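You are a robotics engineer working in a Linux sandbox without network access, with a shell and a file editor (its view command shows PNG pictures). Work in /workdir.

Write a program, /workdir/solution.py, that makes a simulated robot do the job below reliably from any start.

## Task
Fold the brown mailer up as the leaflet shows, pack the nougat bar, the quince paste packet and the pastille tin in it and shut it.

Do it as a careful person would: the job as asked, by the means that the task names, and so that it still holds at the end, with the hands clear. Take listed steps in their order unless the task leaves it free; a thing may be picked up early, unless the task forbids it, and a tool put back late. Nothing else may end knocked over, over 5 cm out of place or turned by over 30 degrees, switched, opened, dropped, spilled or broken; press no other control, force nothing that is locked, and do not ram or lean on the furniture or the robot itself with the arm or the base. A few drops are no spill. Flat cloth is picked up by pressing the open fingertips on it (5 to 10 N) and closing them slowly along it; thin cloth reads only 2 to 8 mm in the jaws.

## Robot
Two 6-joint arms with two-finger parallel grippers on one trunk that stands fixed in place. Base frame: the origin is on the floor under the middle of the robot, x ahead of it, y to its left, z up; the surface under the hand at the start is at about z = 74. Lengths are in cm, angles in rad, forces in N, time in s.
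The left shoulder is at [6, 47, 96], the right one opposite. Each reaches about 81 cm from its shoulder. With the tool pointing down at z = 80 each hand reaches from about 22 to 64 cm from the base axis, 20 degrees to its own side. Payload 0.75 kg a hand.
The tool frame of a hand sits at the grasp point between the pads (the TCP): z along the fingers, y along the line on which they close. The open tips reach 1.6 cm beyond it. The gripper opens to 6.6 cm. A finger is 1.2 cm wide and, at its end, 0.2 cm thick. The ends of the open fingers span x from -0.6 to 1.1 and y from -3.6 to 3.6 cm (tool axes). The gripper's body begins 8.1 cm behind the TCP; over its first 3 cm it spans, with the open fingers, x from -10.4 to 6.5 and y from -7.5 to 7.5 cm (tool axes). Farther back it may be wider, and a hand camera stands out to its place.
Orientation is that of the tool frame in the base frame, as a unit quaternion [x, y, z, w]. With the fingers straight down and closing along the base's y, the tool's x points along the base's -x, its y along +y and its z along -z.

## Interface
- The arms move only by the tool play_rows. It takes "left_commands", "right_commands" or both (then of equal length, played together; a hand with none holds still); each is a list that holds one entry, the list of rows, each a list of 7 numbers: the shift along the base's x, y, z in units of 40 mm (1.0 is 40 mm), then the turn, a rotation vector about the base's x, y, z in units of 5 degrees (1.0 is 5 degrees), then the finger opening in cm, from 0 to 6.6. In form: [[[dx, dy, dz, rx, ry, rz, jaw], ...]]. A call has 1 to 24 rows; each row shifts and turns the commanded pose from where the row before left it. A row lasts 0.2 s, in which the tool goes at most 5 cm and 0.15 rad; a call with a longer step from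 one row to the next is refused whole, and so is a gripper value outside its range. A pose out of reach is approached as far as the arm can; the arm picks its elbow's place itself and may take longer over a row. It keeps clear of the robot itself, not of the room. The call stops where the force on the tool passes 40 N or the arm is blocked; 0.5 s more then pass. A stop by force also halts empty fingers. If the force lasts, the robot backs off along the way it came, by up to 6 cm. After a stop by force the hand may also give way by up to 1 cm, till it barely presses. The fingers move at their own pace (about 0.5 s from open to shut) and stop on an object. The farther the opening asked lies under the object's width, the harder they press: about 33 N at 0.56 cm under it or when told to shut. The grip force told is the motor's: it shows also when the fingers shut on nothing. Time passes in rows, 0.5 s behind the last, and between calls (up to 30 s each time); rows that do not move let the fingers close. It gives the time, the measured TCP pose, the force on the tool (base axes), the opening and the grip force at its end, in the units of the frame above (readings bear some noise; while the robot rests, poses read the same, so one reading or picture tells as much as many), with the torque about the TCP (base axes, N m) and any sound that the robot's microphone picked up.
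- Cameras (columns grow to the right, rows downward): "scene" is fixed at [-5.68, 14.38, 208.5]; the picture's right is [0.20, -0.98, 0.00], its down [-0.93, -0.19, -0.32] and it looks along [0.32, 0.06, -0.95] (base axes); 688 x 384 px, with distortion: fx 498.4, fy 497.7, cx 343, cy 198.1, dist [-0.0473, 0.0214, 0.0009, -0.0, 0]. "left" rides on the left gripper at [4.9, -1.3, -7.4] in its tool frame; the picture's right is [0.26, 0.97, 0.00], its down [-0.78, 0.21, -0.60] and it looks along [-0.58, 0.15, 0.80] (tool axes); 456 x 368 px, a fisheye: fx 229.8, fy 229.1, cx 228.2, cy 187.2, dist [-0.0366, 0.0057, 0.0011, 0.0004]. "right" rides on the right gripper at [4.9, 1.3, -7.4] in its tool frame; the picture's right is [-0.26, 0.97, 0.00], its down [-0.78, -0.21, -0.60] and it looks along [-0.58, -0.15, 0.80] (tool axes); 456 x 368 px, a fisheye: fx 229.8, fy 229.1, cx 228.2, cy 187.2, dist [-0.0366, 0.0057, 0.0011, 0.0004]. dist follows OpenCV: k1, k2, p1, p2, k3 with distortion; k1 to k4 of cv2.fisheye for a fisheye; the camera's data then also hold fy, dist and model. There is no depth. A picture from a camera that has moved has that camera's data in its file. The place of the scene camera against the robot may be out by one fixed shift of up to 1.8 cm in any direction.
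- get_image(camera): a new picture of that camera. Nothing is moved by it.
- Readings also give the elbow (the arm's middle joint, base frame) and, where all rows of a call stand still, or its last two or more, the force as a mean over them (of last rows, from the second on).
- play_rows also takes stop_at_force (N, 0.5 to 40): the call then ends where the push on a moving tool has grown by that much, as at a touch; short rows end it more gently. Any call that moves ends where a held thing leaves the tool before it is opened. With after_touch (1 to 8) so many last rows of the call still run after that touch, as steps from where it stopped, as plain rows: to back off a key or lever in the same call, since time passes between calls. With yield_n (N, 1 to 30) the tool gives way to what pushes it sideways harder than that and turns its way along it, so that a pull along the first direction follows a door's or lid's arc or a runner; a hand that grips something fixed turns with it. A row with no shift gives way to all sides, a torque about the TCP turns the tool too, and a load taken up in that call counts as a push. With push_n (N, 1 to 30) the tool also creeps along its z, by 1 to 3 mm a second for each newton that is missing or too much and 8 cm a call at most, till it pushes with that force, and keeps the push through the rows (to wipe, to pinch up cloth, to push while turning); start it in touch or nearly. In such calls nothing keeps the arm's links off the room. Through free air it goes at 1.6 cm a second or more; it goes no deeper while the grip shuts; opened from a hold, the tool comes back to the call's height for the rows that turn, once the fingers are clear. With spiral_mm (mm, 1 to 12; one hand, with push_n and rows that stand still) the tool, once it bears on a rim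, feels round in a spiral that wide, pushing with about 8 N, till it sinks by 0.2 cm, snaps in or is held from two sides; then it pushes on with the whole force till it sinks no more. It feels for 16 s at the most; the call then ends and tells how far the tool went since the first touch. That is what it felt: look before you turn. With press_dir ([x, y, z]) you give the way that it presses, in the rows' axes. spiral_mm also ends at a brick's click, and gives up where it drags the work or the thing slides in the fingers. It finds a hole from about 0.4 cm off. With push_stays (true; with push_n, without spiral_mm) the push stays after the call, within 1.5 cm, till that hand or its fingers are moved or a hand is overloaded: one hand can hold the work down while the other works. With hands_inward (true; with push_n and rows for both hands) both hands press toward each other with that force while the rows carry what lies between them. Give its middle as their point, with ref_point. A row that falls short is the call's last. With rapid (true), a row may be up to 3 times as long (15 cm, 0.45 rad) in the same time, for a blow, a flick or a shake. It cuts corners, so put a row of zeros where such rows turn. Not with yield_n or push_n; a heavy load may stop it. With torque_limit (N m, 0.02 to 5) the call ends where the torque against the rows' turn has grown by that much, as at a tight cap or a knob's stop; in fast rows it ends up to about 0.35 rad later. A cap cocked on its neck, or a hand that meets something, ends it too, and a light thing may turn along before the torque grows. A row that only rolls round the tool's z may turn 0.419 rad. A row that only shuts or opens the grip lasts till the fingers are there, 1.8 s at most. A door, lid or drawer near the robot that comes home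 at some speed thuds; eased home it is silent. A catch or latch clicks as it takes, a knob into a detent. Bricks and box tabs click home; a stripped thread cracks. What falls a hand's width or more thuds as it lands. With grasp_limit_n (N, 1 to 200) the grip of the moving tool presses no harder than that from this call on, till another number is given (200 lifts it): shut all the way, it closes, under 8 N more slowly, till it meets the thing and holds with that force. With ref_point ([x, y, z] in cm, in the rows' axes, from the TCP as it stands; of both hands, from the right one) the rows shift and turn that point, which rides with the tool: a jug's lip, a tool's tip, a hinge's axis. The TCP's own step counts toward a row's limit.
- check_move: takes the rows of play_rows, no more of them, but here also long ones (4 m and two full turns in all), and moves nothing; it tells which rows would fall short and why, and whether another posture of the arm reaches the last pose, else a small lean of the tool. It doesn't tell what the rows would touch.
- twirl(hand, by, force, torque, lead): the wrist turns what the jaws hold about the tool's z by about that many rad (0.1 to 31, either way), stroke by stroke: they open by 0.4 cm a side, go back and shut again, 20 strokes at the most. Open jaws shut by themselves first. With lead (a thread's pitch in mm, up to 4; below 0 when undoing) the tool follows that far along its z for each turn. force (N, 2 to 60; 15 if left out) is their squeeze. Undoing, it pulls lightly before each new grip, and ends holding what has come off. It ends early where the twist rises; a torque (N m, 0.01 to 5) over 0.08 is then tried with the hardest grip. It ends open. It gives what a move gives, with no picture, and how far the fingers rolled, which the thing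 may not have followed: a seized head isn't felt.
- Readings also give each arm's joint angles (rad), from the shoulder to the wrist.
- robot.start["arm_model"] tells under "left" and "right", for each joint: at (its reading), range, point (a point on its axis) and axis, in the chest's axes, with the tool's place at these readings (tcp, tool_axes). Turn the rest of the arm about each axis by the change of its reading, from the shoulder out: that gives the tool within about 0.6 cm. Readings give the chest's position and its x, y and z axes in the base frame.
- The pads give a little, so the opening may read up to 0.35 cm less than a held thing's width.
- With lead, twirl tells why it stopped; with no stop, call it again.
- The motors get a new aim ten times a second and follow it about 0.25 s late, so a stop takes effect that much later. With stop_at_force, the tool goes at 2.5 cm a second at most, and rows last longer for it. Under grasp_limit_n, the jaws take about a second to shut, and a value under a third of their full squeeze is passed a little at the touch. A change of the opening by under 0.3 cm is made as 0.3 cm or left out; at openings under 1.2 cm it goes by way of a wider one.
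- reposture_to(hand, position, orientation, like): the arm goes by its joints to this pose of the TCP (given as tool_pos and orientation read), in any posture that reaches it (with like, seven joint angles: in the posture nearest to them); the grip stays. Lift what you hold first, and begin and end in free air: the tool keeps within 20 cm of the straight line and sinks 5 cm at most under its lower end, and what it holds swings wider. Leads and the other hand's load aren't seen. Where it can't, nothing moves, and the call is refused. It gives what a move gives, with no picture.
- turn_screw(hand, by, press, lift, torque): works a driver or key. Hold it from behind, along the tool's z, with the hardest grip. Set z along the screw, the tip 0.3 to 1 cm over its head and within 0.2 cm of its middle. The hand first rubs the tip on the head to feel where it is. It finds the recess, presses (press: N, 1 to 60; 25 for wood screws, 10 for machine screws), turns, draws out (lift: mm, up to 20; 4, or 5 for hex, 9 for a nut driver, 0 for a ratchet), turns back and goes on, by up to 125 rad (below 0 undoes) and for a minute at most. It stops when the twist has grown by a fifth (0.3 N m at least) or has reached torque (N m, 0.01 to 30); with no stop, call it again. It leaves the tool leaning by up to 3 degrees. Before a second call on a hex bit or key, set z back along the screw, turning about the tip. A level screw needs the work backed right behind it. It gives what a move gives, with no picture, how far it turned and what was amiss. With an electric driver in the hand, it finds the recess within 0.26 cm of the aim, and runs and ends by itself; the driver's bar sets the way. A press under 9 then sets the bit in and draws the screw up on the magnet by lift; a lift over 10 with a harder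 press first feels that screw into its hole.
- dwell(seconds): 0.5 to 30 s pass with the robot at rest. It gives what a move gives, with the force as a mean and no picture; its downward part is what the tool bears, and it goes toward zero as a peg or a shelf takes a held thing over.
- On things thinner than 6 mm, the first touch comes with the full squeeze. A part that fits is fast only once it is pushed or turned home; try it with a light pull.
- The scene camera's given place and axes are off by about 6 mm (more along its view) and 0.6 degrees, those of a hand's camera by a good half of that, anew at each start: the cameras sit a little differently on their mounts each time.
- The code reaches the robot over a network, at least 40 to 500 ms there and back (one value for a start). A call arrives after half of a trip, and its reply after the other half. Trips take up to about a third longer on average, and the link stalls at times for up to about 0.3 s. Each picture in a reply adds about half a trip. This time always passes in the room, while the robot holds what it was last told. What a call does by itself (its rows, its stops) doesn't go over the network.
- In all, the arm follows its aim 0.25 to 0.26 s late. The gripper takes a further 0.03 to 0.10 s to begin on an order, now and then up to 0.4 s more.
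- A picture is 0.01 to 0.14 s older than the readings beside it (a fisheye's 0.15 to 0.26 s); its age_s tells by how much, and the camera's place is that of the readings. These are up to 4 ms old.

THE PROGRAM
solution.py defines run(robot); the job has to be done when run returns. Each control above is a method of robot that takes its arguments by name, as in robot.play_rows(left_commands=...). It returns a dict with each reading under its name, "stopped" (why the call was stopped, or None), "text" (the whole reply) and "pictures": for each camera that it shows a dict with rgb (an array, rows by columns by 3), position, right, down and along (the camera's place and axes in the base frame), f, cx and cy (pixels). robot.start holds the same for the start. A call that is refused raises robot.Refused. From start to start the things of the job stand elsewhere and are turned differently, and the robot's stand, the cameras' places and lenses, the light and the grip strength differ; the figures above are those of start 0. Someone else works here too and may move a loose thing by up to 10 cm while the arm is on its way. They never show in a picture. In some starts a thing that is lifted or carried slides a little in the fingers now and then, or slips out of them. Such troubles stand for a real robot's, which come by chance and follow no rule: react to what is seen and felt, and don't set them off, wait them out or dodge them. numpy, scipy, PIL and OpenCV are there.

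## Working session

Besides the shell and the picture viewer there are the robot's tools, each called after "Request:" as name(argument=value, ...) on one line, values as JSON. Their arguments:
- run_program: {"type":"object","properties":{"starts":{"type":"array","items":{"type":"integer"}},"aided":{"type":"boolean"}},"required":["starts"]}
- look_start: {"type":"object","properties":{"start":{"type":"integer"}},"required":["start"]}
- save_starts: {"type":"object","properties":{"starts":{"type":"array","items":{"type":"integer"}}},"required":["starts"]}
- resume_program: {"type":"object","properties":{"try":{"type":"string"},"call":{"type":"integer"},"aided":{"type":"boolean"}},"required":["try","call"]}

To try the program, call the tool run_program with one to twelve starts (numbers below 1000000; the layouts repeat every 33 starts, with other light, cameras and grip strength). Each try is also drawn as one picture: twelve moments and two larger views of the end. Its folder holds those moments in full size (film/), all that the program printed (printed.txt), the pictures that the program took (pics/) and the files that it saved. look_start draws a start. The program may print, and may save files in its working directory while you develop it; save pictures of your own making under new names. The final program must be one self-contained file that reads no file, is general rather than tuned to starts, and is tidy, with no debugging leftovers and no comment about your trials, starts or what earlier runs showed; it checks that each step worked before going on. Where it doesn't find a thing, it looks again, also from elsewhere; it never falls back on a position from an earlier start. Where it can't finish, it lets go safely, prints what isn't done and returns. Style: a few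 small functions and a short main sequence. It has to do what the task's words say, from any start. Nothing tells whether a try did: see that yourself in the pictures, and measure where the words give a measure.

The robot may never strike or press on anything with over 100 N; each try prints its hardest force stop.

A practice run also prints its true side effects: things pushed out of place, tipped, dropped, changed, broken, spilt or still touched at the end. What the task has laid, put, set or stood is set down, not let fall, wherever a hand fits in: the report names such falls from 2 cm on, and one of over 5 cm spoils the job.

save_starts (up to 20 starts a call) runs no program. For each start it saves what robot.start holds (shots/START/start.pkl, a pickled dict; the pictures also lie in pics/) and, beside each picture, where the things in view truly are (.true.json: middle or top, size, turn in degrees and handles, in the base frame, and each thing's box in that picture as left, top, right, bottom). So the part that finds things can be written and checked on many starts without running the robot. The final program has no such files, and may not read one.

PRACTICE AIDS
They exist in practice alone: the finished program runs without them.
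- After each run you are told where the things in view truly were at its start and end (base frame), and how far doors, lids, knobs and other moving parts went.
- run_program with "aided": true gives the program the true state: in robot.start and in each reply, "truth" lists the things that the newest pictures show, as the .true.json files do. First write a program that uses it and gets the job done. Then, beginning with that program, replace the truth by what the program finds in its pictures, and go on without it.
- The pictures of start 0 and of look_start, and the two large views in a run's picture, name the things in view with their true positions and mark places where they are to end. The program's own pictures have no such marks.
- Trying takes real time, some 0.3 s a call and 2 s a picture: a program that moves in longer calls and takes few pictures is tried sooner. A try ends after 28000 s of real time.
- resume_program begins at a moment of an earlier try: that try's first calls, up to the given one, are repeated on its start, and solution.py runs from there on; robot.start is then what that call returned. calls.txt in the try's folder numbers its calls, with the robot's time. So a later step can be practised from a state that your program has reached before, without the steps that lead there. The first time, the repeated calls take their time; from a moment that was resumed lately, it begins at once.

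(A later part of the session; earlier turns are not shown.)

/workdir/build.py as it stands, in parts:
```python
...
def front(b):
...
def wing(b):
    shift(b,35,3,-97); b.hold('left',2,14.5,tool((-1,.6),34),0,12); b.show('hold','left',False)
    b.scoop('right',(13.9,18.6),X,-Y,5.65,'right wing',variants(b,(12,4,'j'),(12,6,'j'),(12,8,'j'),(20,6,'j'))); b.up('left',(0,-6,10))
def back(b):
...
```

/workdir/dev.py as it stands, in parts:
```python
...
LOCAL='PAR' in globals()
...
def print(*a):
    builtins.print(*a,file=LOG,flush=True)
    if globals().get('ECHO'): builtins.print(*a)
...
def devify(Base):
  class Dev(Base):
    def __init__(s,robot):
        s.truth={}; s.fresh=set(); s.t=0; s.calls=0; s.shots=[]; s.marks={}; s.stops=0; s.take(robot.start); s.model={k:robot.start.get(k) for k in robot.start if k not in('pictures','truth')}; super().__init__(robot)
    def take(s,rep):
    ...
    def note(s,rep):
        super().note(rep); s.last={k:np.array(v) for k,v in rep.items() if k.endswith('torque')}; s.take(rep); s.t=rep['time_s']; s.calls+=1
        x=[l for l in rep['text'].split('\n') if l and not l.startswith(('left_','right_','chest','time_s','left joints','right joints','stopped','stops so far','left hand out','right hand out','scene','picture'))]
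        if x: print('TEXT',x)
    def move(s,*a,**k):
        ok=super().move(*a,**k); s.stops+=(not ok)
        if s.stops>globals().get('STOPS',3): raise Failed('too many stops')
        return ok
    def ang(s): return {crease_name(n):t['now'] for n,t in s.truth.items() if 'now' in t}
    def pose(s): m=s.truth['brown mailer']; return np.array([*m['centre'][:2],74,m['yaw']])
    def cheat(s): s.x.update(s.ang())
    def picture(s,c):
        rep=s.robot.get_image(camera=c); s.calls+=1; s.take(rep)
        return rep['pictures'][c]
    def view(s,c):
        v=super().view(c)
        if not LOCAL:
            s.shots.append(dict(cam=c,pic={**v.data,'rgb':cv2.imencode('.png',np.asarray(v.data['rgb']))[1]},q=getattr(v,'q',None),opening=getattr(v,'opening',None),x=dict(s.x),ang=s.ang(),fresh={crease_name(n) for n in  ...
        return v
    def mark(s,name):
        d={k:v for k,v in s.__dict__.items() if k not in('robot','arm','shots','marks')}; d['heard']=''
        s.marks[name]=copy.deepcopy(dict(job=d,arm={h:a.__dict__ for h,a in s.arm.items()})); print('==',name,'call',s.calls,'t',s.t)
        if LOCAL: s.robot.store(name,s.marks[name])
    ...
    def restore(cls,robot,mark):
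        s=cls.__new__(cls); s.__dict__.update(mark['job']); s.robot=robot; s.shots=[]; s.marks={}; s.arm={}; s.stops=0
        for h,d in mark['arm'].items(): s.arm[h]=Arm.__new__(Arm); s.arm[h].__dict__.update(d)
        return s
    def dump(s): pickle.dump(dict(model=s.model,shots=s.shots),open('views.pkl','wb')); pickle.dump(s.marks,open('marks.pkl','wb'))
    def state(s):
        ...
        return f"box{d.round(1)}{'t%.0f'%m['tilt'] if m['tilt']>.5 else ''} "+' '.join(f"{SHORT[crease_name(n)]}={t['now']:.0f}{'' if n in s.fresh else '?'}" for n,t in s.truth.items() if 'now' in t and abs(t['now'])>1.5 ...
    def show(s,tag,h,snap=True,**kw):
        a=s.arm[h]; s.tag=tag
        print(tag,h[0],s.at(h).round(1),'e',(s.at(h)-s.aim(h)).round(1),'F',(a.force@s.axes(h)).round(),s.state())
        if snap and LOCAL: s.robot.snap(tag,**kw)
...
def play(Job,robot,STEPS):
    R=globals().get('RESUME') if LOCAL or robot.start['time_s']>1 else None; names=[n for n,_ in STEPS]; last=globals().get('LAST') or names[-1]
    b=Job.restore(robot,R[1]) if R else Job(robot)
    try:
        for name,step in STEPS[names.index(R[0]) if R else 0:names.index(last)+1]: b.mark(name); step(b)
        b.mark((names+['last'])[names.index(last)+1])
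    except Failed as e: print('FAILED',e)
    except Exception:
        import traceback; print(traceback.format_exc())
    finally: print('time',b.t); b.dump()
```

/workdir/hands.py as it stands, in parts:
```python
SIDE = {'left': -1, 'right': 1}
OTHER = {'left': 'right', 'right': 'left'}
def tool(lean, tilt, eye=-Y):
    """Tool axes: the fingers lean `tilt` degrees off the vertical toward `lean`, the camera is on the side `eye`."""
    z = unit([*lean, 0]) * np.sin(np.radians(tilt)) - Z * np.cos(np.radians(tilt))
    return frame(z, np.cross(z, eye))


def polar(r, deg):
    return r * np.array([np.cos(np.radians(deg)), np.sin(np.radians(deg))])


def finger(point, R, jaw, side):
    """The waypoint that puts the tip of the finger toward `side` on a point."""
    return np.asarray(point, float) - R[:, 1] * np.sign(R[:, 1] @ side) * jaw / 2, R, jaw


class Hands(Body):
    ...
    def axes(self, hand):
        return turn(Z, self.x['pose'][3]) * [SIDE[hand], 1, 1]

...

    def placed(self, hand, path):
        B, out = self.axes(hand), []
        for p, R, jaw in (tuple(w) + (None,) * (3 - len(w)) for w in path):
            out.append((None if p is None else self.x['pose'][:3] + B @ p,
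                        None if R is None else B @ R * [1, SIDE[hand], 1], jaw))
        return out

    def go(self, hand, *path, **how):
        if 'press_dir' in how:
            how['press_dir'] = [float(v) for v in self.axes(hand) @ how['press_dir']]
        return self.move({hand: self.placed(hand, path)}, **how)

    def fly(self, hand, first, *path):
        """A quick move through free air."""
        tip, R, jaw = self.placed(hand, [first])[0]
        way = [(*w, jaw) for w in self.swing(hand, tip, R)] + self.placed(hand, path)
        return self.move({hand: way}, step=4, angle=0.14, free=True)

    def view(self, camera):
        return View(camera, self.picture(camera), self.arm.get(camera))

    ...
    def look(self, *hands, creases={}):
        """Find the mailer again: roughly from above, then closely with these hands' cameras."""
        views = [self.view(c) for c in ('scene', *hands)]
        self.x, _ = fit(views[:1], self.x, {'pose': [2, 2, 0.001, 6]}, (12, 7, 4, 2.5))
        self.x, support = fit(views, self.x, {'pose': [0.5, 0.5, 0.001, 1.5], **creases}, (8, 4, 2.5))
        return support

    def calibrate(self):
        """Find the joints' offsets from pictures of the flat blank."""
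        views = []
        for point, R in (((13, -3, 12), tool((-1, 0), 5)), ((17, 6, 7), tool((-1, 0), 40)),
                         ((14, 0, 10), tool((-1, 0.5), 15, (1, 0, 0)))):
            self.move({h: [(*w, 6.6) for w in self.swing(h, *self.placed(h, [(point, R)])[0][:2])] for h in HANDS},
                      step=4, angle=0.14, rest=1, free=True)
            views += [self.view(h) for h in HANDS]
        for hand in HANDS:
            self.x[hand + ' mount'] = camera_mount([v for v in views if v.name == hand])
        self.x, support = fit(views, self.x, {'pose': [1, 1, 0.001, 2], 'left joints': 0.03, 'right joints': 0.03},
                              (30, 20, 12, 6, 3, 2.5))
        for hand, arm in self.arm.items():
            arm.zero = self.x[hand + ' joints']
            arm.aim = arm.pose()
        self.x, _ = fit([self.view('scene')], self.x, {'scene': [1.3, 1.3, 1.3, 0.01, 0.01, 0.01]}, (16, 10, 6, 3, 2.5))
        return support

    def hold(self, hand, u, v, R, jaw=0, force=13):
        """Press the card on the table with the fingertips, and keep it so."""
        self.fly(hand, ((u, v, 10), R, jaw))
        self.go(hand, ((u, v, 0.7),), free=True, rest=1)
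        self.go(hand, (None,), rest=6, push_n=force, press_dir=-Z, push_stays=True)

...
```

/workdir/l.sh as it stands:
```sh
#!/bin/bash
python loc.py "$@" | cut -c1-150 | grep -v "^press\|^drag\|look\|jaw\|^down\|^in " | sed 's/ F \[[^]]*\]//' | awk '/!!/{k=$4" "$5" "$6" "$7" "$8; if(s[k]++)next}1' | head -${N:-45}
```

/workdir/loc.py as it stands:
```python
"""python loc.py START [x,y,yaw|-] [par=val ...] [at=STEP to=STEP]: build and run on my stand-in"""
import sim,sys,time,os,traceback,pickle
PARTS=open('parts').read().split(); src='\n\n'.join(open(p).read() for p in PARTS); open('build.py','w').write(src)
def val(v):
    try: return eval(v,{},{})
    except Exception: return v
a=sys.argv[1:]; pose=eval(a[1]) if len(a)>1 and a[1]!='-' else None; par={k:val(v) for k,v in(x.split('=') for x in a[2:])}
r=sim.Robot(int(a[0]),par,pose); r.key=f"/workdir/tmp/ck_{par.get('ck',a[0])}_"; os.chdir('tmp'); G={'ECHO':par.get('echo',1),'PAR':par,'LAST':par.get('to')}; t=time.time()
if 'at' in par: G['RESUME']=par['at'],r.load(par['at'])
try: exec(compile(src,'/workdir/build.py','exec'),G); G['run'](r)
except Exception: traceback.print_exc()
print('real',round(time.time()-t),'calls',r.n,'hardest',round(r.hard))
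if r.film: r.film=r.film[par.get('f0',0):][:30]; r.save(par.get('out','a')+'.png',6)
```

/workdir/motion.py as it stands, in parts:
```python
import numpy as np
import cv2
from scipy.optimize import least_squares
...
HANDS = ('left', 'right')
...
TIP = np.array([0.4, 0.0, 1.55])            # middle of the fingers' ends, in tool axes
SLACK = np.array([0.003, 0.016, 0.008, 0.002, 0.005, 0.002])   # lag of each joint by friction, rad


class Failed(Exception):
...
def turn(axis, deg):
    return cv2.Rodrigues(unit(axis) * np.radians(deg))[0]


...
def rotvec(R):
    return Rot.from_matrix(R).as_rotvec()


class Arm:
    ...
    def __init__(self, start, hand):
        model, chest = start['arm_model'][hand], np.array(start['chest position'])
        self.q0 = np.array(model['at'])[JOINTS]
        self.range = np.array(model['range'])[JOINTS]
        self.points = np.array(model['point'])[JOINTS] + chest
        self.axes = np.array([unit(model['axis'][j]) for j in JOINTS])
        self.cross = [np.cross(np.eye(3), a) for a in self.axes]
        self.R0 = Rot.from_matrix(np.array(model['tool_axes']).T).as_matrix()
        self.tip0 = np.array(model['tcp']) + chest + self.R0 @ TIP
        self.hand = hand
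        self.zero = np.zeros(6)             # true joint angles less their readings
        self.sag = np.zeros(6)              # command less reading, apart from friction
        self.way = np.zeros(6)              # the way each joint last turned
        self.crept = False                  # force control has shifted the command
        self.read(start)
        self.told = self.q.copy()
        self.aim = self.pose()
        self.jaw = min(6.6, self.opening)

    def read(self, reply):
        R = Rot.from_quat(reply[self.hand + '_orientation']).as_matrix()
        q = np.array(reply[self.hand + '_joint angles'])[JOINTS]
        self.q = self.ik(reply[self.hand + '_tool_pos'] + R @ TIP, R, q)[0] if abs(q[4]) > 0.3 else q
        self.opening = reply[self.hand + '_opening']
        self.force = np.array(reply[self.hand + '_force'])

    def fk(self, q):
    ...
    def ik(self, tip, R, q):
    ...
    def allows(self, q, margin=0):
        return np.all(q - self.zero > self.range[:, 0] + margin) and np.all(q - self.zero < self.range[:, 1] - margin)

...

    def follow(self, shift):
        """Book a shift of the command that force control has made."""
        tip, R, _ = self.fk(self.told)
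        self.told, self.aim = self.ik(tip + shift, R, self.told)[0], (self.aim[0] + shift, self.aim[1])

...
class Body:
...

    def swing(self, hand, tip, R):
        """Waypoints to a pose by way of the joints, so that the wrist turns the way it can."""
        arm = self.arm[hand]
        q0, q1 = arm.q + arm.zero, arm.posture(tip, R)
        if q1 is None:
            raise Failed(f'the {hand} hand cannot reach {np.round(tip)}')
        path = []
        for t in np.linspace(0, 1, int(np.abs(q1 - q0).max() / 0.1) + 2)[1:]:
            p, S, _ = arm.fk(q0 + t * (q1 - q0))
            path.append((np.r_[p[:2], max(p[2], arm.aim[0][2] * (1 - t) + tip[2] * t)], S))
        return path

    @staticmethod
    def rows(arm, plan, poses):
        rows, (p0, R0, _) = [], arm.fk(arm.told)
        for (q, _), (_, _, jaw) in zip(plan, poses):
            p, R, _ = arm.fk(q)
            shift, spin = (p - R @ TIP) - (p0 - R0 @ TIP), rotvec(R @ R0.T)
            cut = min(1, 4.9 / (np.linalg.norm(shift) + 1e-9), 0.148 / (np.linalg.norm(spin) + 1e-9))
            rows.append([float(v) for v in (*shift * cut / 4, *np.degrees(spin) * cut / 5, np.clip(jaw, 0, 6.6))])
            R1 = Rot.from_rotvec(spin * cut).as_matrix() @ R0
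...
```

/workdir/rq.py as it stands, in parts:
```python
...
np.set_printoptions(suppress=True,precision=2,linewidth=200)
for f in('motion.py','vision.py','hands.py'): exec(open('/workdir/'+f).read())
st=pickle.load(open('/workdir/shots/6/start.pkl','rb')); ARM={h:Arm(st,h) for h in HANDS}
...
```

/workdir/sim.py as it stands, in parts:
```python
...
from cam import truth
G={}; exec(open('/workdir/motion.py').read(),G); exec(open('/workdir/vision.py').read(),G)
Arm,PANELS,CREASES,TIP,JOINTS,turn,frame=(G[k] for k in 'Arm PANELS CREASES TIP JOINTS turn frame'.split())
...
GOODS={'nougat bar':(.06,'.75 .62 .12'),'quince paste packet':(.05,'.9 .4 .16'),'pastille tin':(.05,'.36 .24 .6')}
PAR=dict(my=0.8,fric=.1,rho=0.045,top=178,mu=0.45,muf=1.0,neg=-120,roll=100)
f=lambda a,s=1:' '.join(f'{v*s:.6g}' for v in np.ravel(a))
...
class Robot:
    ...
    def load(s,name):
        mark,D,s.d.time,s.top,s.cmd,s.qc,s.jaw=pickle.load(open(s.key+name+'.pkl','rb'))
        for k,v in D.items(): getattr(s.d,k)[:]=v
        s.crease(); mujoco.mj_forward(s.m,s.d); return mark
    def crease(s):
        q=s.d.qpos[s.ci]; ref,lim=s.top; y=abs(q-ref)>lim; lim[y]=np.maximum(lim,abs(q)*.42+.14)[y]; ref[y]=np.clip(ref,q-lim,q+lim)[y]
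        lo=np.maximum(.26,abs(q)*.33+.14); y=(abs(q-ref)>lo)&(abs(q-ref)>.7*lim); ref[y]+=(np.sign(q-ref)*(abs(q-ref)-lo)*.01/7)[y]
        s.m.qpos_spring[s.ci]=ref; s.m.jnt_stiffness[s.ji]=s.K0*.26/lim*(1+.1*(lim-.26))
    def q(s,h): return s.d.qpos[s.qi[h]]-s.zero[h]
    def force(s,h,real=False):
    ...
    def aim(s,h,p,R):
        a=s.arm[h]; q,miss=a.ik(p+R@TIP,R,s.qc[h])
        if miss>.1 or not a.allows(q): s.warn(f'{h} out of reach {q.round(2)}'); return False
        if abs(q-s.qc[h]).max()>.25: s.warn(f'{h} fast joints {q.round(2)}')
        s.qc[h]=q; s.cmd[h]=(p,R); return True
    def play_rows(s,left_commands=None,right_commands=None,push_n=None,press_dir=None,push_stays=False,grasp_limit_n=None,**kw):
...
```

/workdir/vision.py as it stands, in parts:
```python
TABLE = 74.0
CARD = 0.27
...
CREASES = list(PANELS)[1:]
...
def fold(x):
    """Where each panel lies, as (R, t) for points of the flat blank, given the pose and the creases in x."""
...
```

View /workdir/start0/pics/000_scene.png

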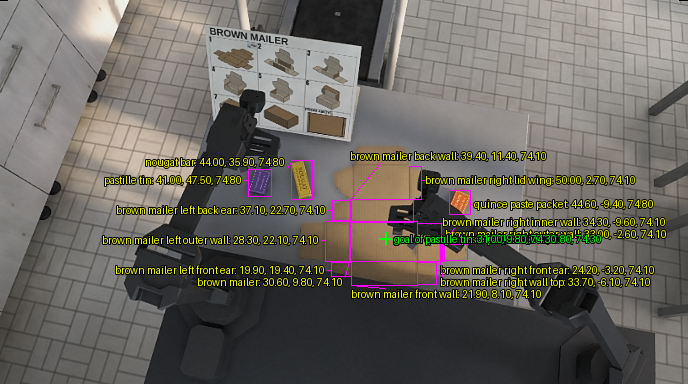

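```bash
cd /workdir; mkdir -p old; cp motion.py hands.py exp.py dev.py vision.py sim.py old/
python - <<'E'
import re
s=open('motion.py').read()
a=s.index("        self.sag = np.zeros(6)"); b=s.index("    def read(self")
s=s[:a]+'''        self.read(start)
        self.forget()

'''+s[b:]
a=s.index("    def follow(self"); b=s.index("    def swing(self")
s=s[:a]+'''    def forget(self):
        """Take the command to lie where the arm is, as it does at the start and after a stop."""
        self.told = self.goal = self.turned = self.q    # the command, the same less friction, and where it last turned
        self.way = np.zeros(6)
        self.aim = (*self.pose(), min(6.6, self.opening), np.zeros(3))

    def settle(self):
        """In free air the readings tell where the command lies."""
        sliding = np.abs(self.goal - self.turned) > 0.01
        self.told = self.q + np.where(sliding, SLACK * self.way, np.clip(self.told - self.q, -SLACK, SLACK))
        self.goal = self.q

    def solve(self, poses):
        """Joint readings for these true poses, plus what the soft joints give under each push."""
        q, goals = self.q + self.zero, []
        for tip, R, _, push in poses:
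            q, miss = self.ik(tip, R, q)
            if miss > 0.3 or not self.allows(q):
                raise Failed(f'the {self.hand} hand cannot reach {np.round(tip)} {miss:.1f} {q.round(2)}')
            goals.append(q - self.zero + push @ self.fk(q)[2][:3] / STIFF)
        return goals

    def rows(self, goals, poses):
        """Rows that lead the rubbing joints through these goals."""
        rows, (p0, R0, _) = [], self.fk(self.told)
        for goal, pose in zip(goals, poses):
            change = goal - self.goal
            moved = (np.abs(change) > 0.003) | (change * self.way > 0)
            self.turned = np.where(moved & (change * self.way <= 0), self.goal, self.turned)
            self.way, self.goal = np.where(moved, np.sign(change), self.way), np.where(moved, goal, self.goal)
            self.told, self.aim = goal + SLACK * self.way, pose
            p, R, _ = self.fk(self.told)
            shift, spin = (p - R @ TIP) - (p0 - R0 @ TIP), rotvec(R @ R0.T)
            cut = min(1, 4.9 / (np.linalg.norm(shift) + 1e-9), 0.148 / (np.linalg.norm(spin) + 1e-9))
            rows.append([float(v) for v in (*shift * cut / 4, *np.degrees(spin) * cut / 5, np.clip(pose[2], 0, 6.6))])
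            R1 = Rot.from_rotvec(spin * cut).as_matrix() @ R0
            p0, R0 = p0 - R0 @ TIP + shift * cut + R1 @ TIP, R1
        self.told = self.ik(p0, R0, self.told)[0]
        return rows


def spread(paths, step, angle):
    """Cut the hands' paths into common steps."""
    n = max(map(len, paths.values()))
    paths = {h: p + [p[-1]] * (n - len(p)) for h, p in paths.items()}
    out = {h: [] for h in paths}
    for k in range(1, n):
        legs = {h: (p[k - 1], p[k], rotvec(p[k][1] @ p[k - 1][1].T)) for h, p in paths.items()}
        size = max(max(np.linalg.norm(b[0] - a[0]) / step, np.linalg.norm(w) / angle, np.linalg.norm(b[3] - a[3]) / 6)
                   for a, b, w in legs.values())
        for t in np.linspace(0, 1, 1 + max(1, int(size + 0.999)))[1:]:
            for h, (a, b, w) in legs.items():
                tip, jaw, push = (a[i] + (b[i] - a[i]) * t for i in (0, 2, 3))
                out[h].append((tip, Rot.from_rotvec(w * t).as_matrix() @ a[1], jaw, push))
    return out


class Body:
    """Both arms, moved by the true poses of their fingertips."""

    def __init__(self, robot):
        self.robot = robot
        self.arm = {h: Arm(robot.start, h) for h in HANDS}
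        self.heard = ''

    def note(self, reply):
        for arm in self.arm.values():
            arm.read(reply)
        self.heard += reply['text']

    def move(self, paths, step=2.5, angle=0.11, rest=0, free=False, **options):
        """Take each hand through its waypoints (tip, R, jaw, push); None or a missing item stays as it was."""
        full = {h: [self.arm[h].aim] for h in paths}
        for h, path in paths.items():
            for point in path:
                full[h].append(tuple(a if b is None else b for a, b in zip_longest(full[h][-1], point)))
        poses = {h: p + p[-1:] * rest for h, p in spread(full, step, angle).items()}
        goals = {h: self.arm[h].solve(p) for h, p in poses.items()}
        for k in range(0, len(next(iter(poses.values()))), 24):
            rows = {h + '_commands': [self.arm[h].rows(goals[h][k:k + 24], poses[h][k:k + 24])] for h in paths}
            reply = self.robot.play_rows(**rows, **options)
            self.note(reply)
            if reply['stopped'] or 'out of reach' in reply['text']:
                for h in paths:
                    self.arm[h].forget()
                raise Failed(f"a move was stopped: {reply['stopped'] or 'out of reach'}")
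        for h in paths if free else ():
            self.arm[h].settle()

'''+s[b:s.index("    @staticmethod")].rstrip()+'\n'
s=s.replace("import numpy as np\n","from itertools import zip_longest\n\nimport numpy as np\n",1)
s=s.replace("lag of each joint by friction, rad\n","lag of each joint by friction, rad\nSTIFF = np.array([350, 265, 227, 60, 60, 30]) * 100            # of each joint, N cm per rad\n")
open('motion.py','w').write(s)

s=open('hands.py').read()
a=s.index("    def placed(self"); b=s.index("    def view(self")
s=s[:a]+'''    def placed(self, hand, path):
        B, out = self.axes(hand), []
        for p, R, jaw, push in (tuple(w) + (None,) * (4 - len(w)) for w in path):
            out.append((None if p is None else self.x['pose'][:3] + B @ p,
                        None if R is None else B @ R * [1, SIDE[hand], 1], jaw, None if push is None else B @ push))
        return out

    def go(self, hand, *path, **how):
        self.move({hand: self.placed(hand, path)}, **how)

    def flight(self, hand, first, *path):
        tip, R, jaw, _ = self.placed(hand, [first])[0]
        return [(*w, jaw) for w in self.swing(hand, tip, R)] + self.placed(hand, path)

    def fly(self, hand, *path):
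        """A quick move through free air."""
        self.move({hand: self.flight(hand, *path)}, step=4, angle=0.14, rest=1, free=True)

'''+s[b:]
s=s.replace("""self.move({h: [(*w, 6.6) for w in self.swing(h, *self.placed(h, [(point, R)])[0][:2])] for h in HANDS},
                      step=4, angle=0.14, rest=1, free=True)""","""self.move({h: self.flight(h, (point, R, 6.6)) for h in HANDS}, step=4, angle=0.14, rest=1, free=True)""")
s=s.replace("arm.aim = arm.pose()","arm.aim = arm.pose() + arm.aim[2:]")
s=s[:s.index("    def hold(self")]+'''    def hold(self, hand, u, v, R, force=18):
        """Press the card on the table with the shut fingers, and keep it so."""
        self.fly(hand, ((u, v, 10), R, 0), ((u, v, 3),))
        self.go(hand, ((u, v, 0.4),), (None, None, None, -force * Z), step=1.2)

    def up(self, hand, by=(0, 0, 9)):
        start = self.aim(hand)
        self.go(hand, (None, None, None, 0 * Z), (start + 1.5 * Z,), (start + by,), free=True)
'''
open('hands.py','w').write(s)

s=open('sim.py').read()
a=s.index("    def crease(s):"); b=s.index("    def q(s,h)")
s=s[:a]+'''    def crease(s):
        q=s.d.qpos[s.ci]; ref,lim=s.top; need=np.maximum(.21,abs(q)*.5); y=(abs(q-ref)>need)&((q*ref<0)|(abs(q)>abs(ref))); ref[y]=np.clip(ref,q-need,q+need)[y]; lim[y]=np.maximum(lim,need)[y]
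        K=s.K0*(.26/lim)**s.par['soft']; s.m.qpos_spring[s.ci]=ref; s.m.jnt_stiffness[s.ji]=K; s.m.dof_frictionloss[s.m.jnt_dofadr[s.ji]]=K*np.minimum(.12,lim*.25)
'''+s[b:]
s=s.replace("PAR=dict(my=0.8,","PAR=dict(soft=.7,my=0.55,")
open('sim.py','w').write(s)
E
python - <<'E'
import json
T=json.load(open('/workdir/start0/pics/000_scene.true.json')) if __import__('os').path.exists('/workdir/start0/pics/000_scene.true.json') else json.load(open('/workdir/shots/0/pics/000_scene.true.json'))
T=T if isinstance(T,list) else T.get('things',T)
for t in T:
    if not t['name'].startswith('brown mailer ') or 'tuck' in t['name'] or 'right inner' in t['name']: print(t)
E
cat runs/023*/log.txt | tail -32 | cut -c1-170; nproc
```

```text
{'name': 'brown mailer', 'centre': [30.6, 9.8, 74.1], 'size': [18.6, 11.3, 0.3], 'yaw': -79.0, 'tilt': 0, 'foot_top_z': [74.0, 74.3], 'box': [349, 221, 417, 261]}
{'name': 'nougat bar', 'centre': [44.0, 35.9, 74.8], 'size': [11.0, 3.6, 1.6], 'yaw': -155.0, 'tilt': 0, 'foot_top_z': [74.0, 75.6], 'box': [291, 160, 312, 199]}
{'name': 'quince paste packet', 'centre': [44.6, -9.4, 74.8], 'size': [8.5, 4.5, 1.6], 'yaw': -15.0, 'tilt': 0, 'foot_top_z': [74.0, 75.6], 'box': [449, 190, 470, 214]}
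{'name': 'pastille tin', 'centre': [41.0, 47.5, 74.8], 'size': [7.2, 4.8, 1.6], 'yaw': -3.0, 'tilt': 0, 'foot_top_z': [74.0, 75.6], 'box': [248, 169, 271, 196]}
{'name': 'brown mailer right inner wall', 'centre': [34.3, -9.6, 74.1], 'handles': [[34.8, -12.0, 74.1]], 'moves': 'turns', 'axis': [-0.98, -0.19, 0.0], 'pivot': [33.7, -6.4, 74.1], 'now': 0.0, 'shut_open': [90.0, 0.0], 'box': [442, 244, 467, 260]}
ear 110 r [ 7.1 -2.5  2.2] e [-1.  -0.4  0. ] F [ 8. -4.  5.] box[-0.1 -0.2  0.7] Rfe=123 Rbe=71 F=70 B=67 Rw=28? lid=-31?
ear 142 r [ 5.5 -3.5  2.1] e [-0.9 -0.3 -0.1] F [ 7. -4.  5.] box[-0.1 -0.2  0.7] Rfe=149 Rbe=71 F=68 B=67 Rw=28? lid=-31?
  look 790 [-0.18 -0.19  0.29]
out r [17.8 -2.4  6.5] e [-1.1  0.   0.5] F [-5.  4. -9.] box[-0.2 -0.2  0.3] Rfe=78 Rbe=71 F=68 B=67 Rw=28? lid=-31?
== rside call 203 t 344.6
  look 618 [-0.19 -0.03  0.25]
down r [20.   0.5  1.5] e [-0.4  0.5  0. ] F [ 4. -3.  1.] box[-0.2 -0.   0.3] Rfe=78 Rbe=71 F=68 B=67 Rw=28? lid=-31?
in 2.47 r [20.2  0.2  1.3] e [-0.2  0.2 -0. ] F [-2.  0.  1.] box[-0.2 -0.   0.3] Rfe=78 Rbe=71 F=68 B=67 Rw=28? lid=-31?
lift (20, 4, 'j') 0.0 r [16.3  0.1  7.6] e [-0.7  0.1 -0.9] F [ 0.  1. -7.] box[-0.2 -0.   0.3] Rfe=78 Rbe=71 F=68 B=67 Rw=28? lid=-31?
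  look 598 [-0.12 -0.13  0.13]
off r [20.9  0.   2.1] e [0. 0. 0.] F [-2.  2.  4.] box[-0.1 -0.1  0.1] Rfe=78 Rbe=71 F=68 B=67 Rw=28? lid=-31?
down r [20.7 -0.2  1.1] e [ 0.3 -0.2  0. ] F [ 3. -2. 11.] box[-0.1 -0.1  0.1] Rfe=78 Rbe=71 F=68 B=67 Rw=28? lid=-31?
in 3.71 r [21.   0.1  0.7] e [ 0.6  0.1 -0.3] F [11. -4.  9.] box[-0.2 -0.1 -0.9] Rfe=78 Rbe=71 F=68 B=67 Rw=28? lid=-31?
lift (20, 6, 'j') 0.0 r [16.7 -0.   7.9] e [-0.4 -0.  -0.2] F [ 1. -1. -7.] box[-0.2 -0.1 -0.9] Rfe=78 Ri=16 Rbe=71 F=68 B=67 Rw=28? lid=-31?
  look 633 [-0.11 -0.1  -0.34]
off r [21.5 -0.4  2.8] e [0. 0. 0.] F [-2.  2.  5.] box[-0.1 -0.1 -0.3] Rfe=78 Ri=16 Rbe=71 F=68 B=67 Rw=28? lid=-31?
== rroll call 227 t 383.1
roll r [19.7 -0.   1.2] e [ 0.2 -0.  -0.5] F [ 4. -5.  6.] box[-0.2 -0.1 -0.3] Rfe=78 Ri=17 Rbe=71 F=68 B=67 Rw=28? lid=-31?
roll r [17.2  0.1  3.1] e [ 0.1  0.1 -0.6] F [ 3. -4.  6.] box[-0.2 -0.1 -0.3] Ro=6 Rt=2 Rfe=78 Ri=19 Rbe=71 F=68 B=67 Rw=28? lid=-31?
roll r [13.7  0.3  4.3] e [ 0.3  0.3 -1. ] F [ 6. -4.  6.] box[-0.2 -0.1 -0.3] Ro=26 Rfe=78 Ri=18 Rbe=71 F=68 B=67 Rw=28? lid=-31?
roll r [11.3  0.4  4.8] e [ 0.5  0.4 -1.4] F [ 7. -1. -8.] box[-0.2 -0.1 -0.3] Ro=46 Rfe=78 Ri=14 Rbe=71 F=68 B=67 Rw=28? lid=-31?
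roll r [9.  0.3 5.4] e [ 0.4  0.3 -1.2] F [ 4.  2. -1.] box[-0.2 -0.1 -0.3] Ro=74 Rt=-4 Rfe=82 Rbe=82 F=68 B=66 Rw=28? lid=-31?
roll r [ 7.2 -0.3  4.9] e [-0.3 -0.3 -0.7] F [10. -3.  3.] box[-0.2 -0.1 -0.3] Ro=91 Rfe=91 Ri=6 Rbe=91 F=68 B=66 Rw=28? lid=-31?
roll r [ 6.9 -0.6  4. ] e [-0.7 -0.6  0.2] F [14. -6. 13.] box[-0.2 -0.1 -0.3] Ro=97 Rfe=109 Ri=12 Rbe=107 F=67 B=66 Rw=28? lid=-31?
roll r [ 6.8 -0.5  4.1] e [-1.4 -0.5  1.4] F [ 1.  3. 22.] box[-0.2 -0.1 -0.3] Ro=109 Rt=-7 Rfe=150 Ri=-11 Rbe=145 F=62 B=60 Rw=28? lid=-31?
roll r [ 7.1 -0.5  4. ] e [-1.7 -0.5  1.4] F [ 8. -5. 19.] box[-0.2 -0.1 -0.3] Ro=113 Rt=-12 Rfe=149 Ri=-18 Rbe=146 F=54 B=53 Rw=28? lid=-31?
pinch r [ 7.1 -0.5  4. ] e [-1.7 -0.5  1.4] F [-1.  2. 26.] box[-0.2 -0.1 -0.3] Ro=114 Rt=-28 Rfe=150 Ri=-3 Rbe=147 F=54 B=52 Rw=28? lid=-31?
opening 1.42
open r [ 7.5 -0.5  3.4] e [-1.3 -0.5  0.8] F [-1.  4. 18.] box[-0.2 -0.1 -0.3] Ro=121 Rt=-19 Rfe=161 Ri=-29 Rbe=158 F=50 B=49 Rw=28? lid=-31?
out r [ 8.6 -0.2 11. ] e [-0.2 -0.2 -0.6] F [ 1. -0. -8.] box[-0.2 -0.1 -0.3] Ro=87 Rt=-7 Rfe=90 Rbe=88 F=58 B=56 Rw=28? lid=-31?
== last call 253 t 412.7
time 412.7
2
```

```bash
cd /workdir; cat > steps.py <<'E'
FLAT = {**dict.fromkeys(CREASES, 0.0), 'pose': np.zeros(4)}


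def ramp(a, *knots):
    """Interpolate in a table whose first column is a."""
    return [np.interp(a, [k[0] for k in knots], column) for column in list(zip(*knots))[1:]]


def riding(panel, point, R, angles):
    """Where a point and axes given on the flat blank go when the creases take these angles."""
    S, t = fold({**FLAT, **angles})[panel]
    return S @ point + t, S @ R


def drag(b, goal):
    """Slide the blank toward a pose, with a fingertip on each side flap."""
    R, start = tool((-1, 0.35), 18), b.x['pose']
    b.move({h: b.flight(h, ((14, 0, 7), R, 0), ((14, 0, 2.5),)) for h in HANDS}, step=4, angle=0.14, rest=1, free=True)
    path = {h: b.placed(h, [((14, 0, 1),), ((14, 0, 0.4),)]) for h in HANDS}
    for t in np.linspace(0, 1, 6):
        b.x['pose'] = start + t * (goal - start)
        for h in HANDS:
            path[h] += b.placed(h, [((14, 0, 0.4), R, 0, -7 * Z)])
    b.move(path, step=1.5, rest=1)
    b.show('dragged', 'left', False)  #dev
    b.move({h: b.placed(h, [(None, None, None, 0 * Z), ((14, 0, 2),), ((15, 0, 10), None, 6.6)]) for h in HANDS}, free=True)
    b.see(*HANDS)


def shift(b, x, y, yaw):
    goal = np.array([x, y, TABLE, yaw])
    for _ in range(3):
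        if np.all(np.abs(b.x['pose'] - goal) < (0.8, 1.5, 1, 3)):
            return
        drag(b, goal)


def scoop(b, hand, edge, length, tilt, force, to):
    """Lift a free edge off the table: one finger is drawn against it with a light, steady force while the hand rises."""
    R = tool((-1, 0), tilt)

    def beside(gap, z):
        return finger((edge[0] + gap, edge[1], z), R, 6.6, X)

    b.fly(hand, beside(1, 6), beside(0.6, 1.5))
    b.see(hand)
    b.go(hand, beside(0.55, 0.8), beside(0.55, 0), (None, None, None, -3 * Z), (None, None, 4.4), step=0.5, rest=2)
    b.show('down', hand, False)  #dev
    b.go(hand, (None, None, 0), rest=3, grasp_limit_n=force)
    b.show(f'in {b.arm[hand].opening}', hand, False)  #dev
    start, top = b.aim(hand), polar(length, to)[1] + 1.2
    b.go(hand, (None, None, None, -1.5 * Z), (None, None, None, 0 * Z),
         *[(start + (np.sqrt(length ** 2 - max(0, z - 1.2) ** 2) - length, 0, z),)
           for z in np.r_[np.linspace(0.2, 1.5, 7), np.linspace(1.75, top, 14)]])
    b.show(f'lift {tilt} {force} {b.arm[hand].opening}', hand, peek=True)  #dev
    b.go(hand, (b.aim(hand) + (0.5, 0, 0.5), None, 6.6), beside(1.5, top), beside(2, 3), step=1.5, free=True, grasp_limit_n=200)
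    b.see(hand)
    b.show('off', hand, False)  #dev


def raise_edge(b, hand, creases, edge, length, to):
    for tilt, force in b.order((14, 4), (20, 6), (12, 6), (20, 4), (14, 8), (26, 5), (14, 3), (20, 8)):
        scoop(b, hand, edge, length, tilt, force, to)
        if sum(b.x[c] * k for c, k in creases.items()) > 9:
            return
    raise Failed('an edge could not be lifted')


def place(b):
    b.calibrate()
    b.bias = b.x['pose'] - b.pose(); b.seed = int(abs(b.bias[3]) * 1e4); print('calib', b.bias, np.degrees(b.x['left joints']), np.degrees(b.x['right joints']))  #dev
    shift(b, 35, 3, -95)


def lift_wing(b):
    b.hold('left', 2, 14.5, tool((-1, 0.6), 34), 14)
    b.show('hold', 'left', False)  #dev
    raise_edge(b, 'right', {'right wing': 1}, (13.9, 18.6), 5.65, 38)
    b.up('left', (0, -6, 10))


GRIP = np.array([10.2, 16.3, CARD / 2]), turn(Z, 10) @ tool((-1, 0), 90)


def take_wing(b):
    """Pinch the right wing, which stands a little off the table."""
    p, R = riding('right wing', *GRIP, {'right wing': 40})

    def under(u, z):
        return finger((u, p[1] + (u - p[0]) * R[1, 2] / R[0, 2], z), R, 6.6, X)

    b.fly('right', under(15.4, 4), under(14.9, 1.6))
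    b.go('right', under(14.6, 0.5), under(13.2, 0.5), under(p[0] + 0.6, 0.9), step=0.9)
    b.show('under', 'right')  #dev
    b.go('right', (p, R, 0), step=0.7, rest=2)
    b.show('pinch', 'right')  #dev


def drop_wing(b):
    b.go('right', (None, None, 4.5), rest=1)
    b.go('right', (b.aim('right') - 7 * b.axes('right').T @ b.arm['right'].aim[1][:, 2],), free=True)


def crease_front(b):
    """Lift the rest of the blank by the wing while the front wall is held down, so that the wall stands off the table."""
    b.hold('left', -2, -8.3, tool((-1, 0), 14, X), 16)
    b.show('hold', 'left')  #dev
    b.see('right')
    take_wing(b)
    hinge = np.array([0, -5.65, CARD / 2])

    def lifted(a):
        p, R = riding('right wing', *GRIP, {'right wing': 40, 'lid': -0.3 * a * 0})
        return hinge + turn(X, a) @ (p - hinge), turn(X, a) @ R

    top = b.pick(55, 62, 48)
    b.go('right', *map(lifted, np.linspace(0, top, 7)), rest=2)
    b.show(f'tilted {top}', 'right', peek=True)  #dev
    b.go('right', lifted(top * 0.55))
    b.up('left', (3, 0, 9))
    b.go('right', *map(lifted, np.linspace(top * 0.55, 2, 5)))
    drop_wing(b)
    b.see(*HANDS)
    b.show('out', 'right')  #dev


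def fold_front(b):
    b.hold('left', -1, 2.3, tool((-1, 0), 36), 20)
    b.show('hold', 'left', False)  #dev

    def behind(a):
        r, low, tilt, pitch, jaw = ramp(a, (20, 6.45, 1.3, 6, 15, 5), (45, 6.45, 1.2, 12, 15, 5), (70, 5.6, 0.3, 20, 18, 5),
                                        (110, 5, 0, 20, 22, 3), (150, 5, 0, 15, 25, 3))
        p = polar(r, a) + polar(CARD / 2, a - 90) - (0, low)
        return finger((4, -5.65 - p[0], p[1] + CARD / 2), turn(Y, pitch) @ tool((0, 1), tilt, -X), jaw, -Y)

    p, R, jaw = behind(25)
    b.fly('right', (p + (0, -1, 7), R, jaw), (p + (0, -1, 1),))
    b.go('right', (p - Y,), *map(behind, np.linspace(25, 95, 8)), step=1.2)
    b.show('front 95', 'right', peek=True)  #dev
    b.go('right', *map(behind, np.linspace(95, b.pick(141, 148), 6)), step=1, rest=3)
    b.show('front max', 'right', peek=True)  #dev
    b.go('right', *map(behind, (125, 105, 85)), step=2)
    b.up('right')
    b.up('left')
    b.see(*HANDS)
    b.show('out', 'right')  #dev


def fold_back(b):
    """Carry the lid forward by its wing, which folds the back wall."""
    b.hold('left', -3, -2.2, tool((-0.6, 1), 15, Y), 22)
    b.show('hold', 'left', False)  #dev
    b.see('right')
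    take_wing(b)

    def carried(a, top=72):
        return riding('right wing', *GRIP, {'back': a, 'lid': min(0, top - a), 'right wing': ramp(a, (0, 40), (50, 25))[0]})

    b.go('right', *map(carried, np.linspace(0, 146, 14)), step=1.5, rest=3)
    b.show('back max', 'right', peek=True)  #dev
    b.go('right', carried(125, 65), carried(105, 58), carried(88, 52), step=2)
    drop_wing(b)
    b.up('left')
    b.see(*HANDS)
    b.show('out', 'right')  #dev


def fold_ear(b, hand, w):
    """Sweep an ear inward with the shut fingers; w is 1 at the back and -1 at the front."""
    def behind(a):
        p = polar(3.6, a) + polar(0.7 if a < 60 else 0.35, a - 90)
        return (9 + p[0], w * (5.65 - p[1]), 2.2), tool((-1, 0), 52), 0

    b.fly(hand, ((19, w * 8.4, 7), *behind(0)[1:]), ((16.5, w * 8.4, 2.5),))
    b.go(hand, ((12.6, w * 8.2, 2.2),), *map(behind, np.linspace(0, 140, 13)), step=1.5, rest=1)
    b.show('ear', hand, peek=True, at=(5, 0, 3), zoom=1.4)  #dev
    b.go(hand, behind(120), behind(90), ((14, w * 2.5, 2.5),), ((19, w * 2.5, 6),), free=True)


def fold_ears(b, hand):
    b.hold(OTHER[hand], 4.5, -1.8, tool((-1, 0.15), 30))
    b.show('hold', OTHER[hand], False)  #dev
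    for w in (1, -1):
        fold_ear(b, hand, w)
    b.see(hand)
    b.show('out', hand, at=(5, 0, 3), zoom=1.4)  #dev


def tips(P, Q):
    """The waypoint that puts the inner fingertip at P and the outer at Q, both given as (u, z)."""
    d = np.subtract(Q, P)
    return (P[0] + d[0] / 2, 0, P[1] + d[1] / 2), tool((-1, 0), np.degrees(np.arctan2(-d[1], d[0]))), np.hypot(*d)


def lift_flap(b, hand):
    raise_edge(b, hand, {hand + ' inner': 1, hand + ' top': 1, hand + ' outer': 2}, (22.92, 0), 6.62, 62)


ROLL = [((16.3, 5.6), (17.9, 3.2)), ((12.6, 7.4), (14.1, 3.3)), ((10, 8.1), (11.7, 4.2)), ((7.2, 8.4), (10.1, 4.9)),
        ((5.4, 6.6), (9.7, 4.6)), ((5.6, 4.3), (9.7, 3.4)), ((6.9, 3), (9.6, 2.5)), ((8, 2.7), (9.5, 2.5))]


def roll(b, hand):
    """Raise the outer wall with one finger while the other carries the inner wall over and down; then pinch them."""
    kw = dict(eye=(9, -24, 26), at=(10 * SIDE[hand], 0, 4), zoom=1.3, peek=True)  #dev
    b.fly(hand, ((25, 0, 4), tool((-1, 0), 46), 0), ((24.5, 0, 2),))
    b.go(hand, ((24, 0, 0.7),), ((22.1, 0, 0.7),), ((21.2, 0, 2.5),), ((19.5, 0, 4.4),), step=0.8)
    b.show('under', hand, **kw)  #dev
    for P, Q in ROLL:
        b.go(hand, tips(P, Q), step=0.7)
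        b.show('roll', hand, **kw)  #dev
    b.go(hand, (None, None, 0), rest=4)
    b.show(f'pinch {b.arm[hand].opening}', hand, **kw)  #dev
E
cat > exp.py <<'E'
class Job(devify(Hands)):
    bias=np.zeros(4); seed=0
    def see(s,*cams):
        if not LOCAL: s.picture('scene')
        s.cheat(); n=s.look(*cams); d=s.x['pose']-s.pose()-s.bias; print('  look',n,d[[0,1,3]])
        if np.abs(d[:2]).max()>.6 or abs(d[3])>2.5: s.x['pose']=s.pose()+s.bias; print('  LOST')
    def order(s,*V): i=PAR.get('var',0) if LOCAL else s.seed; return [V[(i+j)%len(V)] for j in range(len(V))]
    def pick(s,*V): return s.order(*V)[0]
class Start(Job):
    def __init__(s,robot): super().__init__(robot); s.x['pose']=s.pose()
def release(b,h): b.go(h,(None,None,4),rest=2); b.show('open',h,peek=True); b.up(h); b.view(h); b.view('scene'); b.show('out',h)
def lears(b): fold_ears(b,'left'); b.up('right')
def lflap(b): b.up('left'); lift_flap(b,'left')
STEPS=[('place',place),('wing',lift_wing),('crease',crease_front),('front',fold_front),('back',fold_back),('end',lambda b:None),('lears',lears),('rears',lambda b:fold_ears(b,'right')),
 ('rflap',lambda b:lift_flap(b,'right')),('rroll',lambda b:roll(b,'right')),('lflap',lflap),('lroll',lambda b:roll(b,'left')),('free',lambda b:[release(b,h) for h in HANDS])]
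def run(robot): play(Start,robot,STEPS)
E
echo "motion.py vision.py hands.py steps.py dev.py exp.py" > parts
python - <<'E'
s=open('dev.py').read()
a=s.index("    def move(s,*a,**k):"); b=s.index("    def ang(s)")
s=s[:a]+'''    def move(s,paths,**k):
        t0={h:s.arm[h].told for h in paths}; free=k.pop('free',False); super().move(paths,**k)
        for h in paths if free else ():
            a=s.arm[h]; t=a.told; d=dict(h=h,t=s.t,q=a.q,told=t,way=a.way,run=a.goal-a.turned); a.settle(); s.lags.append({**d,'new':a.told})
'''+s[b:]
s=s.replace("s.shots=[]; s.marks={}; s.stops=0; s.take","s.shots=[]; s.lags=[]; s.marks={}; s.stops=0; s.take")
s=s.replace("not in('robot','arm','shots','marks')","not in('robot','arm','shots','marks','lags')").replace("s.shots=[]; s.marks={}; s.arm={}","s.shots=[]; s.lags=[]; s.marks={}; s.arm={}")
s=s.replace("s.arm[h].__dict__.update(d)\n","s.arm[h].__dict__.update(d); 'goal' in d or s.arm[h].forget()\n")
s=s.replace("dict(model=s.model,shots=s.shots)","dict(model=s.model,shots=s.shots,lags=s.lags)")
s=s.replace("def show(s,tag,h,snap=True,**kw):\n        a=s.arm[h]; s.tag=tag\n","def show(s,tag,h,snap=True,peek=False,**kw):\n        a=s.arm[h]; s.tag=tag\n        if peek and not LOCAL: s.view('scene')\n")
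s=s.replace("    except Failed as e: print('FAILED',e)","    except Failed as e: print('FAILED',e); b.show('failed','right',peek=True)")
open('dev.py','w').write(s)
E
sed -i 's/| grep -v "^press\\|^drag\\|look\\|jaw\\|^down\\|^in "/| grep -v "^drag\\|look\\|^down\\|^in "/' l.sh; cat l.sh; N=90 ./l.sh 6 -
```

```text
#!/bin/bash
python loc.py "$@" | cut -c1-150 | grep -v "^drag\|look\|^down\|^in " | sed 's/ F \[[^]]*\]//' | awk '/!!/{k=$4" "$5" "$6" "$7" "$8; if(s[k]++)next}1' | head -${N:-45}
== place call 0 t 0
calib [0.04 0.31 0.   0.34] [ 0.05  0.09 -0.2  -0.02  1.3   1.  ] [ 0.46  0.99 -0.84  0.21  0.57 -0.81]
== wing call 16 t 23.9
hold l [ 1.9 14.5  0.5] e [-0.1  0.   0.1] box[ 0.1  0.1 -0. ] 
lift 14 4 0.0 r [10.1 18.6  5.5] e [ 0.  0. -0.] box[ 0.  -0.  -0.8] Rw=36
off r [12.8 18.5  3.7] e [ 0.  -0.  -0.1] box[ 0.1 -0.  -0.5] Rw=36
== crease call 28 t 47.5
   !! call 31: near left rail / platform 0
hold l [-1.8 -8.4  0.4] e [ 0.2 -0.1  0. ] box[ 0.1 -0.  -0.5] Rw=36
under r [ 8.2 16.4  3.4] e [-0. -0.  0.] box[ 0.1 -0.  -0.4] Rw=36
pinch r [ 9.8 16.5  1.4] e [0.  0.2 0. ] box[ 0.1 -0.1 -0.8]t1 lid=-2 Rw=38
tilted 55 r [ 9.7  6.  19.1] e [-0.1  0.1  0.3] box[ 2.3 -0.2 -0.6]t52 F=52 B=7 lid=-4 Rw=40
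out r [15.3 17.3  6.6] e [-0. -0. -0.] box[ 0.1  0.  -0.1] F=28 B=2 lid=-3 Rw=36
== front call 45 t 76.9
hold l [-0.9  2.2  0.3] e [ 0.1 -0.1 -0.1] box[ 0.1  0.  -0.1] F=28 lid=-2 Rw=36
   !! call 49: near right finger-1 / platform 2
   !! call 49: near right rail / platform 1
FAILED the right hand cannot reach [27.  0. 78.] 0.0 [ 1.2   0.59  1.68 -0.23  0.57  3.05]
failed r [  4.1 -10.1   2.8] e [ 0. -0.  0.] box[ 0.1  0.  -0.1] F=28 lid=-2 Rw=36
time 93.5
real 28 calls 49 hardest 36
```

```bash
cd /workdir; python - <<'E'
s=open('steps.py').read()
s=s.replace("b.hold('left', -2, -8.3, tool((-1, 0), 14, X), 16)","b.hold('left', -2, -10, tool((-1, 0), 14, X), 16)")
s=s.replace("{'right wing': 40, 'lid': -0.3 * a * 0}","{'right wing': 40}").replace("b.pick(55, 62, 48)","b.pick(66, 60)")
a=s.index("    def behind(a):\n        r, low"); b=s.index("    b.show('front 95'")
s=s[:a]+'''    def behind(a):
        r, low, tilt, jaw = ramp(a, (20, 6.2, 1.2, 0, 6.6), (45, 6.2, 1.3, 3, 6.6), (70, 5.6, 0.3, 10, 5), (110, 5, 0, 15, 3))
        p = polar(r, a) + polar(CARD / 2, a - 90) - (0, low)
        return finger((3.5, -5.65 - p[0], p[1] + CARD / 2), turn(Y, 27) @ tool((0, 1), tilt, X), jaw, -Y)

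    p, R, jaw = behind(b.x['front'] - 2)
    b.fly('right', (p + (0, -1.1, 7), R, jaw), (p + (0, -1.1, 1),))
    b.go('right', (p - 1.1 * Y,), *map(behind, np.linspace(b.x['front'] - 2, 95, 8)), step=1.2)
'''+s[b:]
open('steps.py','w').write(s)
E
N=100 ./l.sh 6 - at=crease
```

```text
== crease call 28 t 47.5
   !! call 3: near left rail / platform 2
hold l [ -1.8 -10.1   0.4] e [ 0.2 -0.1  0. ] box[ 0.1 -0.  -0.5] Rw=36
under r [ 8.2 16.4  3.4] e [-0. -0.  0.] box[ 0.  -0.  -0.4] Rw=36
pinch r [ 9.8 16.5  1.4] e [0.  0.2 0.1] box[ 0.  -0.1 -0.9]t1 lid=-2 Rw=38
FAILED the right hand cannot reach [36. -6. 95.] 0.0 [ 0.94  0.13  2.21  3.23  0.34 -2.86]
failed r [ 9.8 16.5  1.4] e [0.  0.2 0.1] box[ 0.  -0.1 -0.9]t1 lid=-2 Rw=38
time 63.9
real 4 calls 8 hardest 23
```

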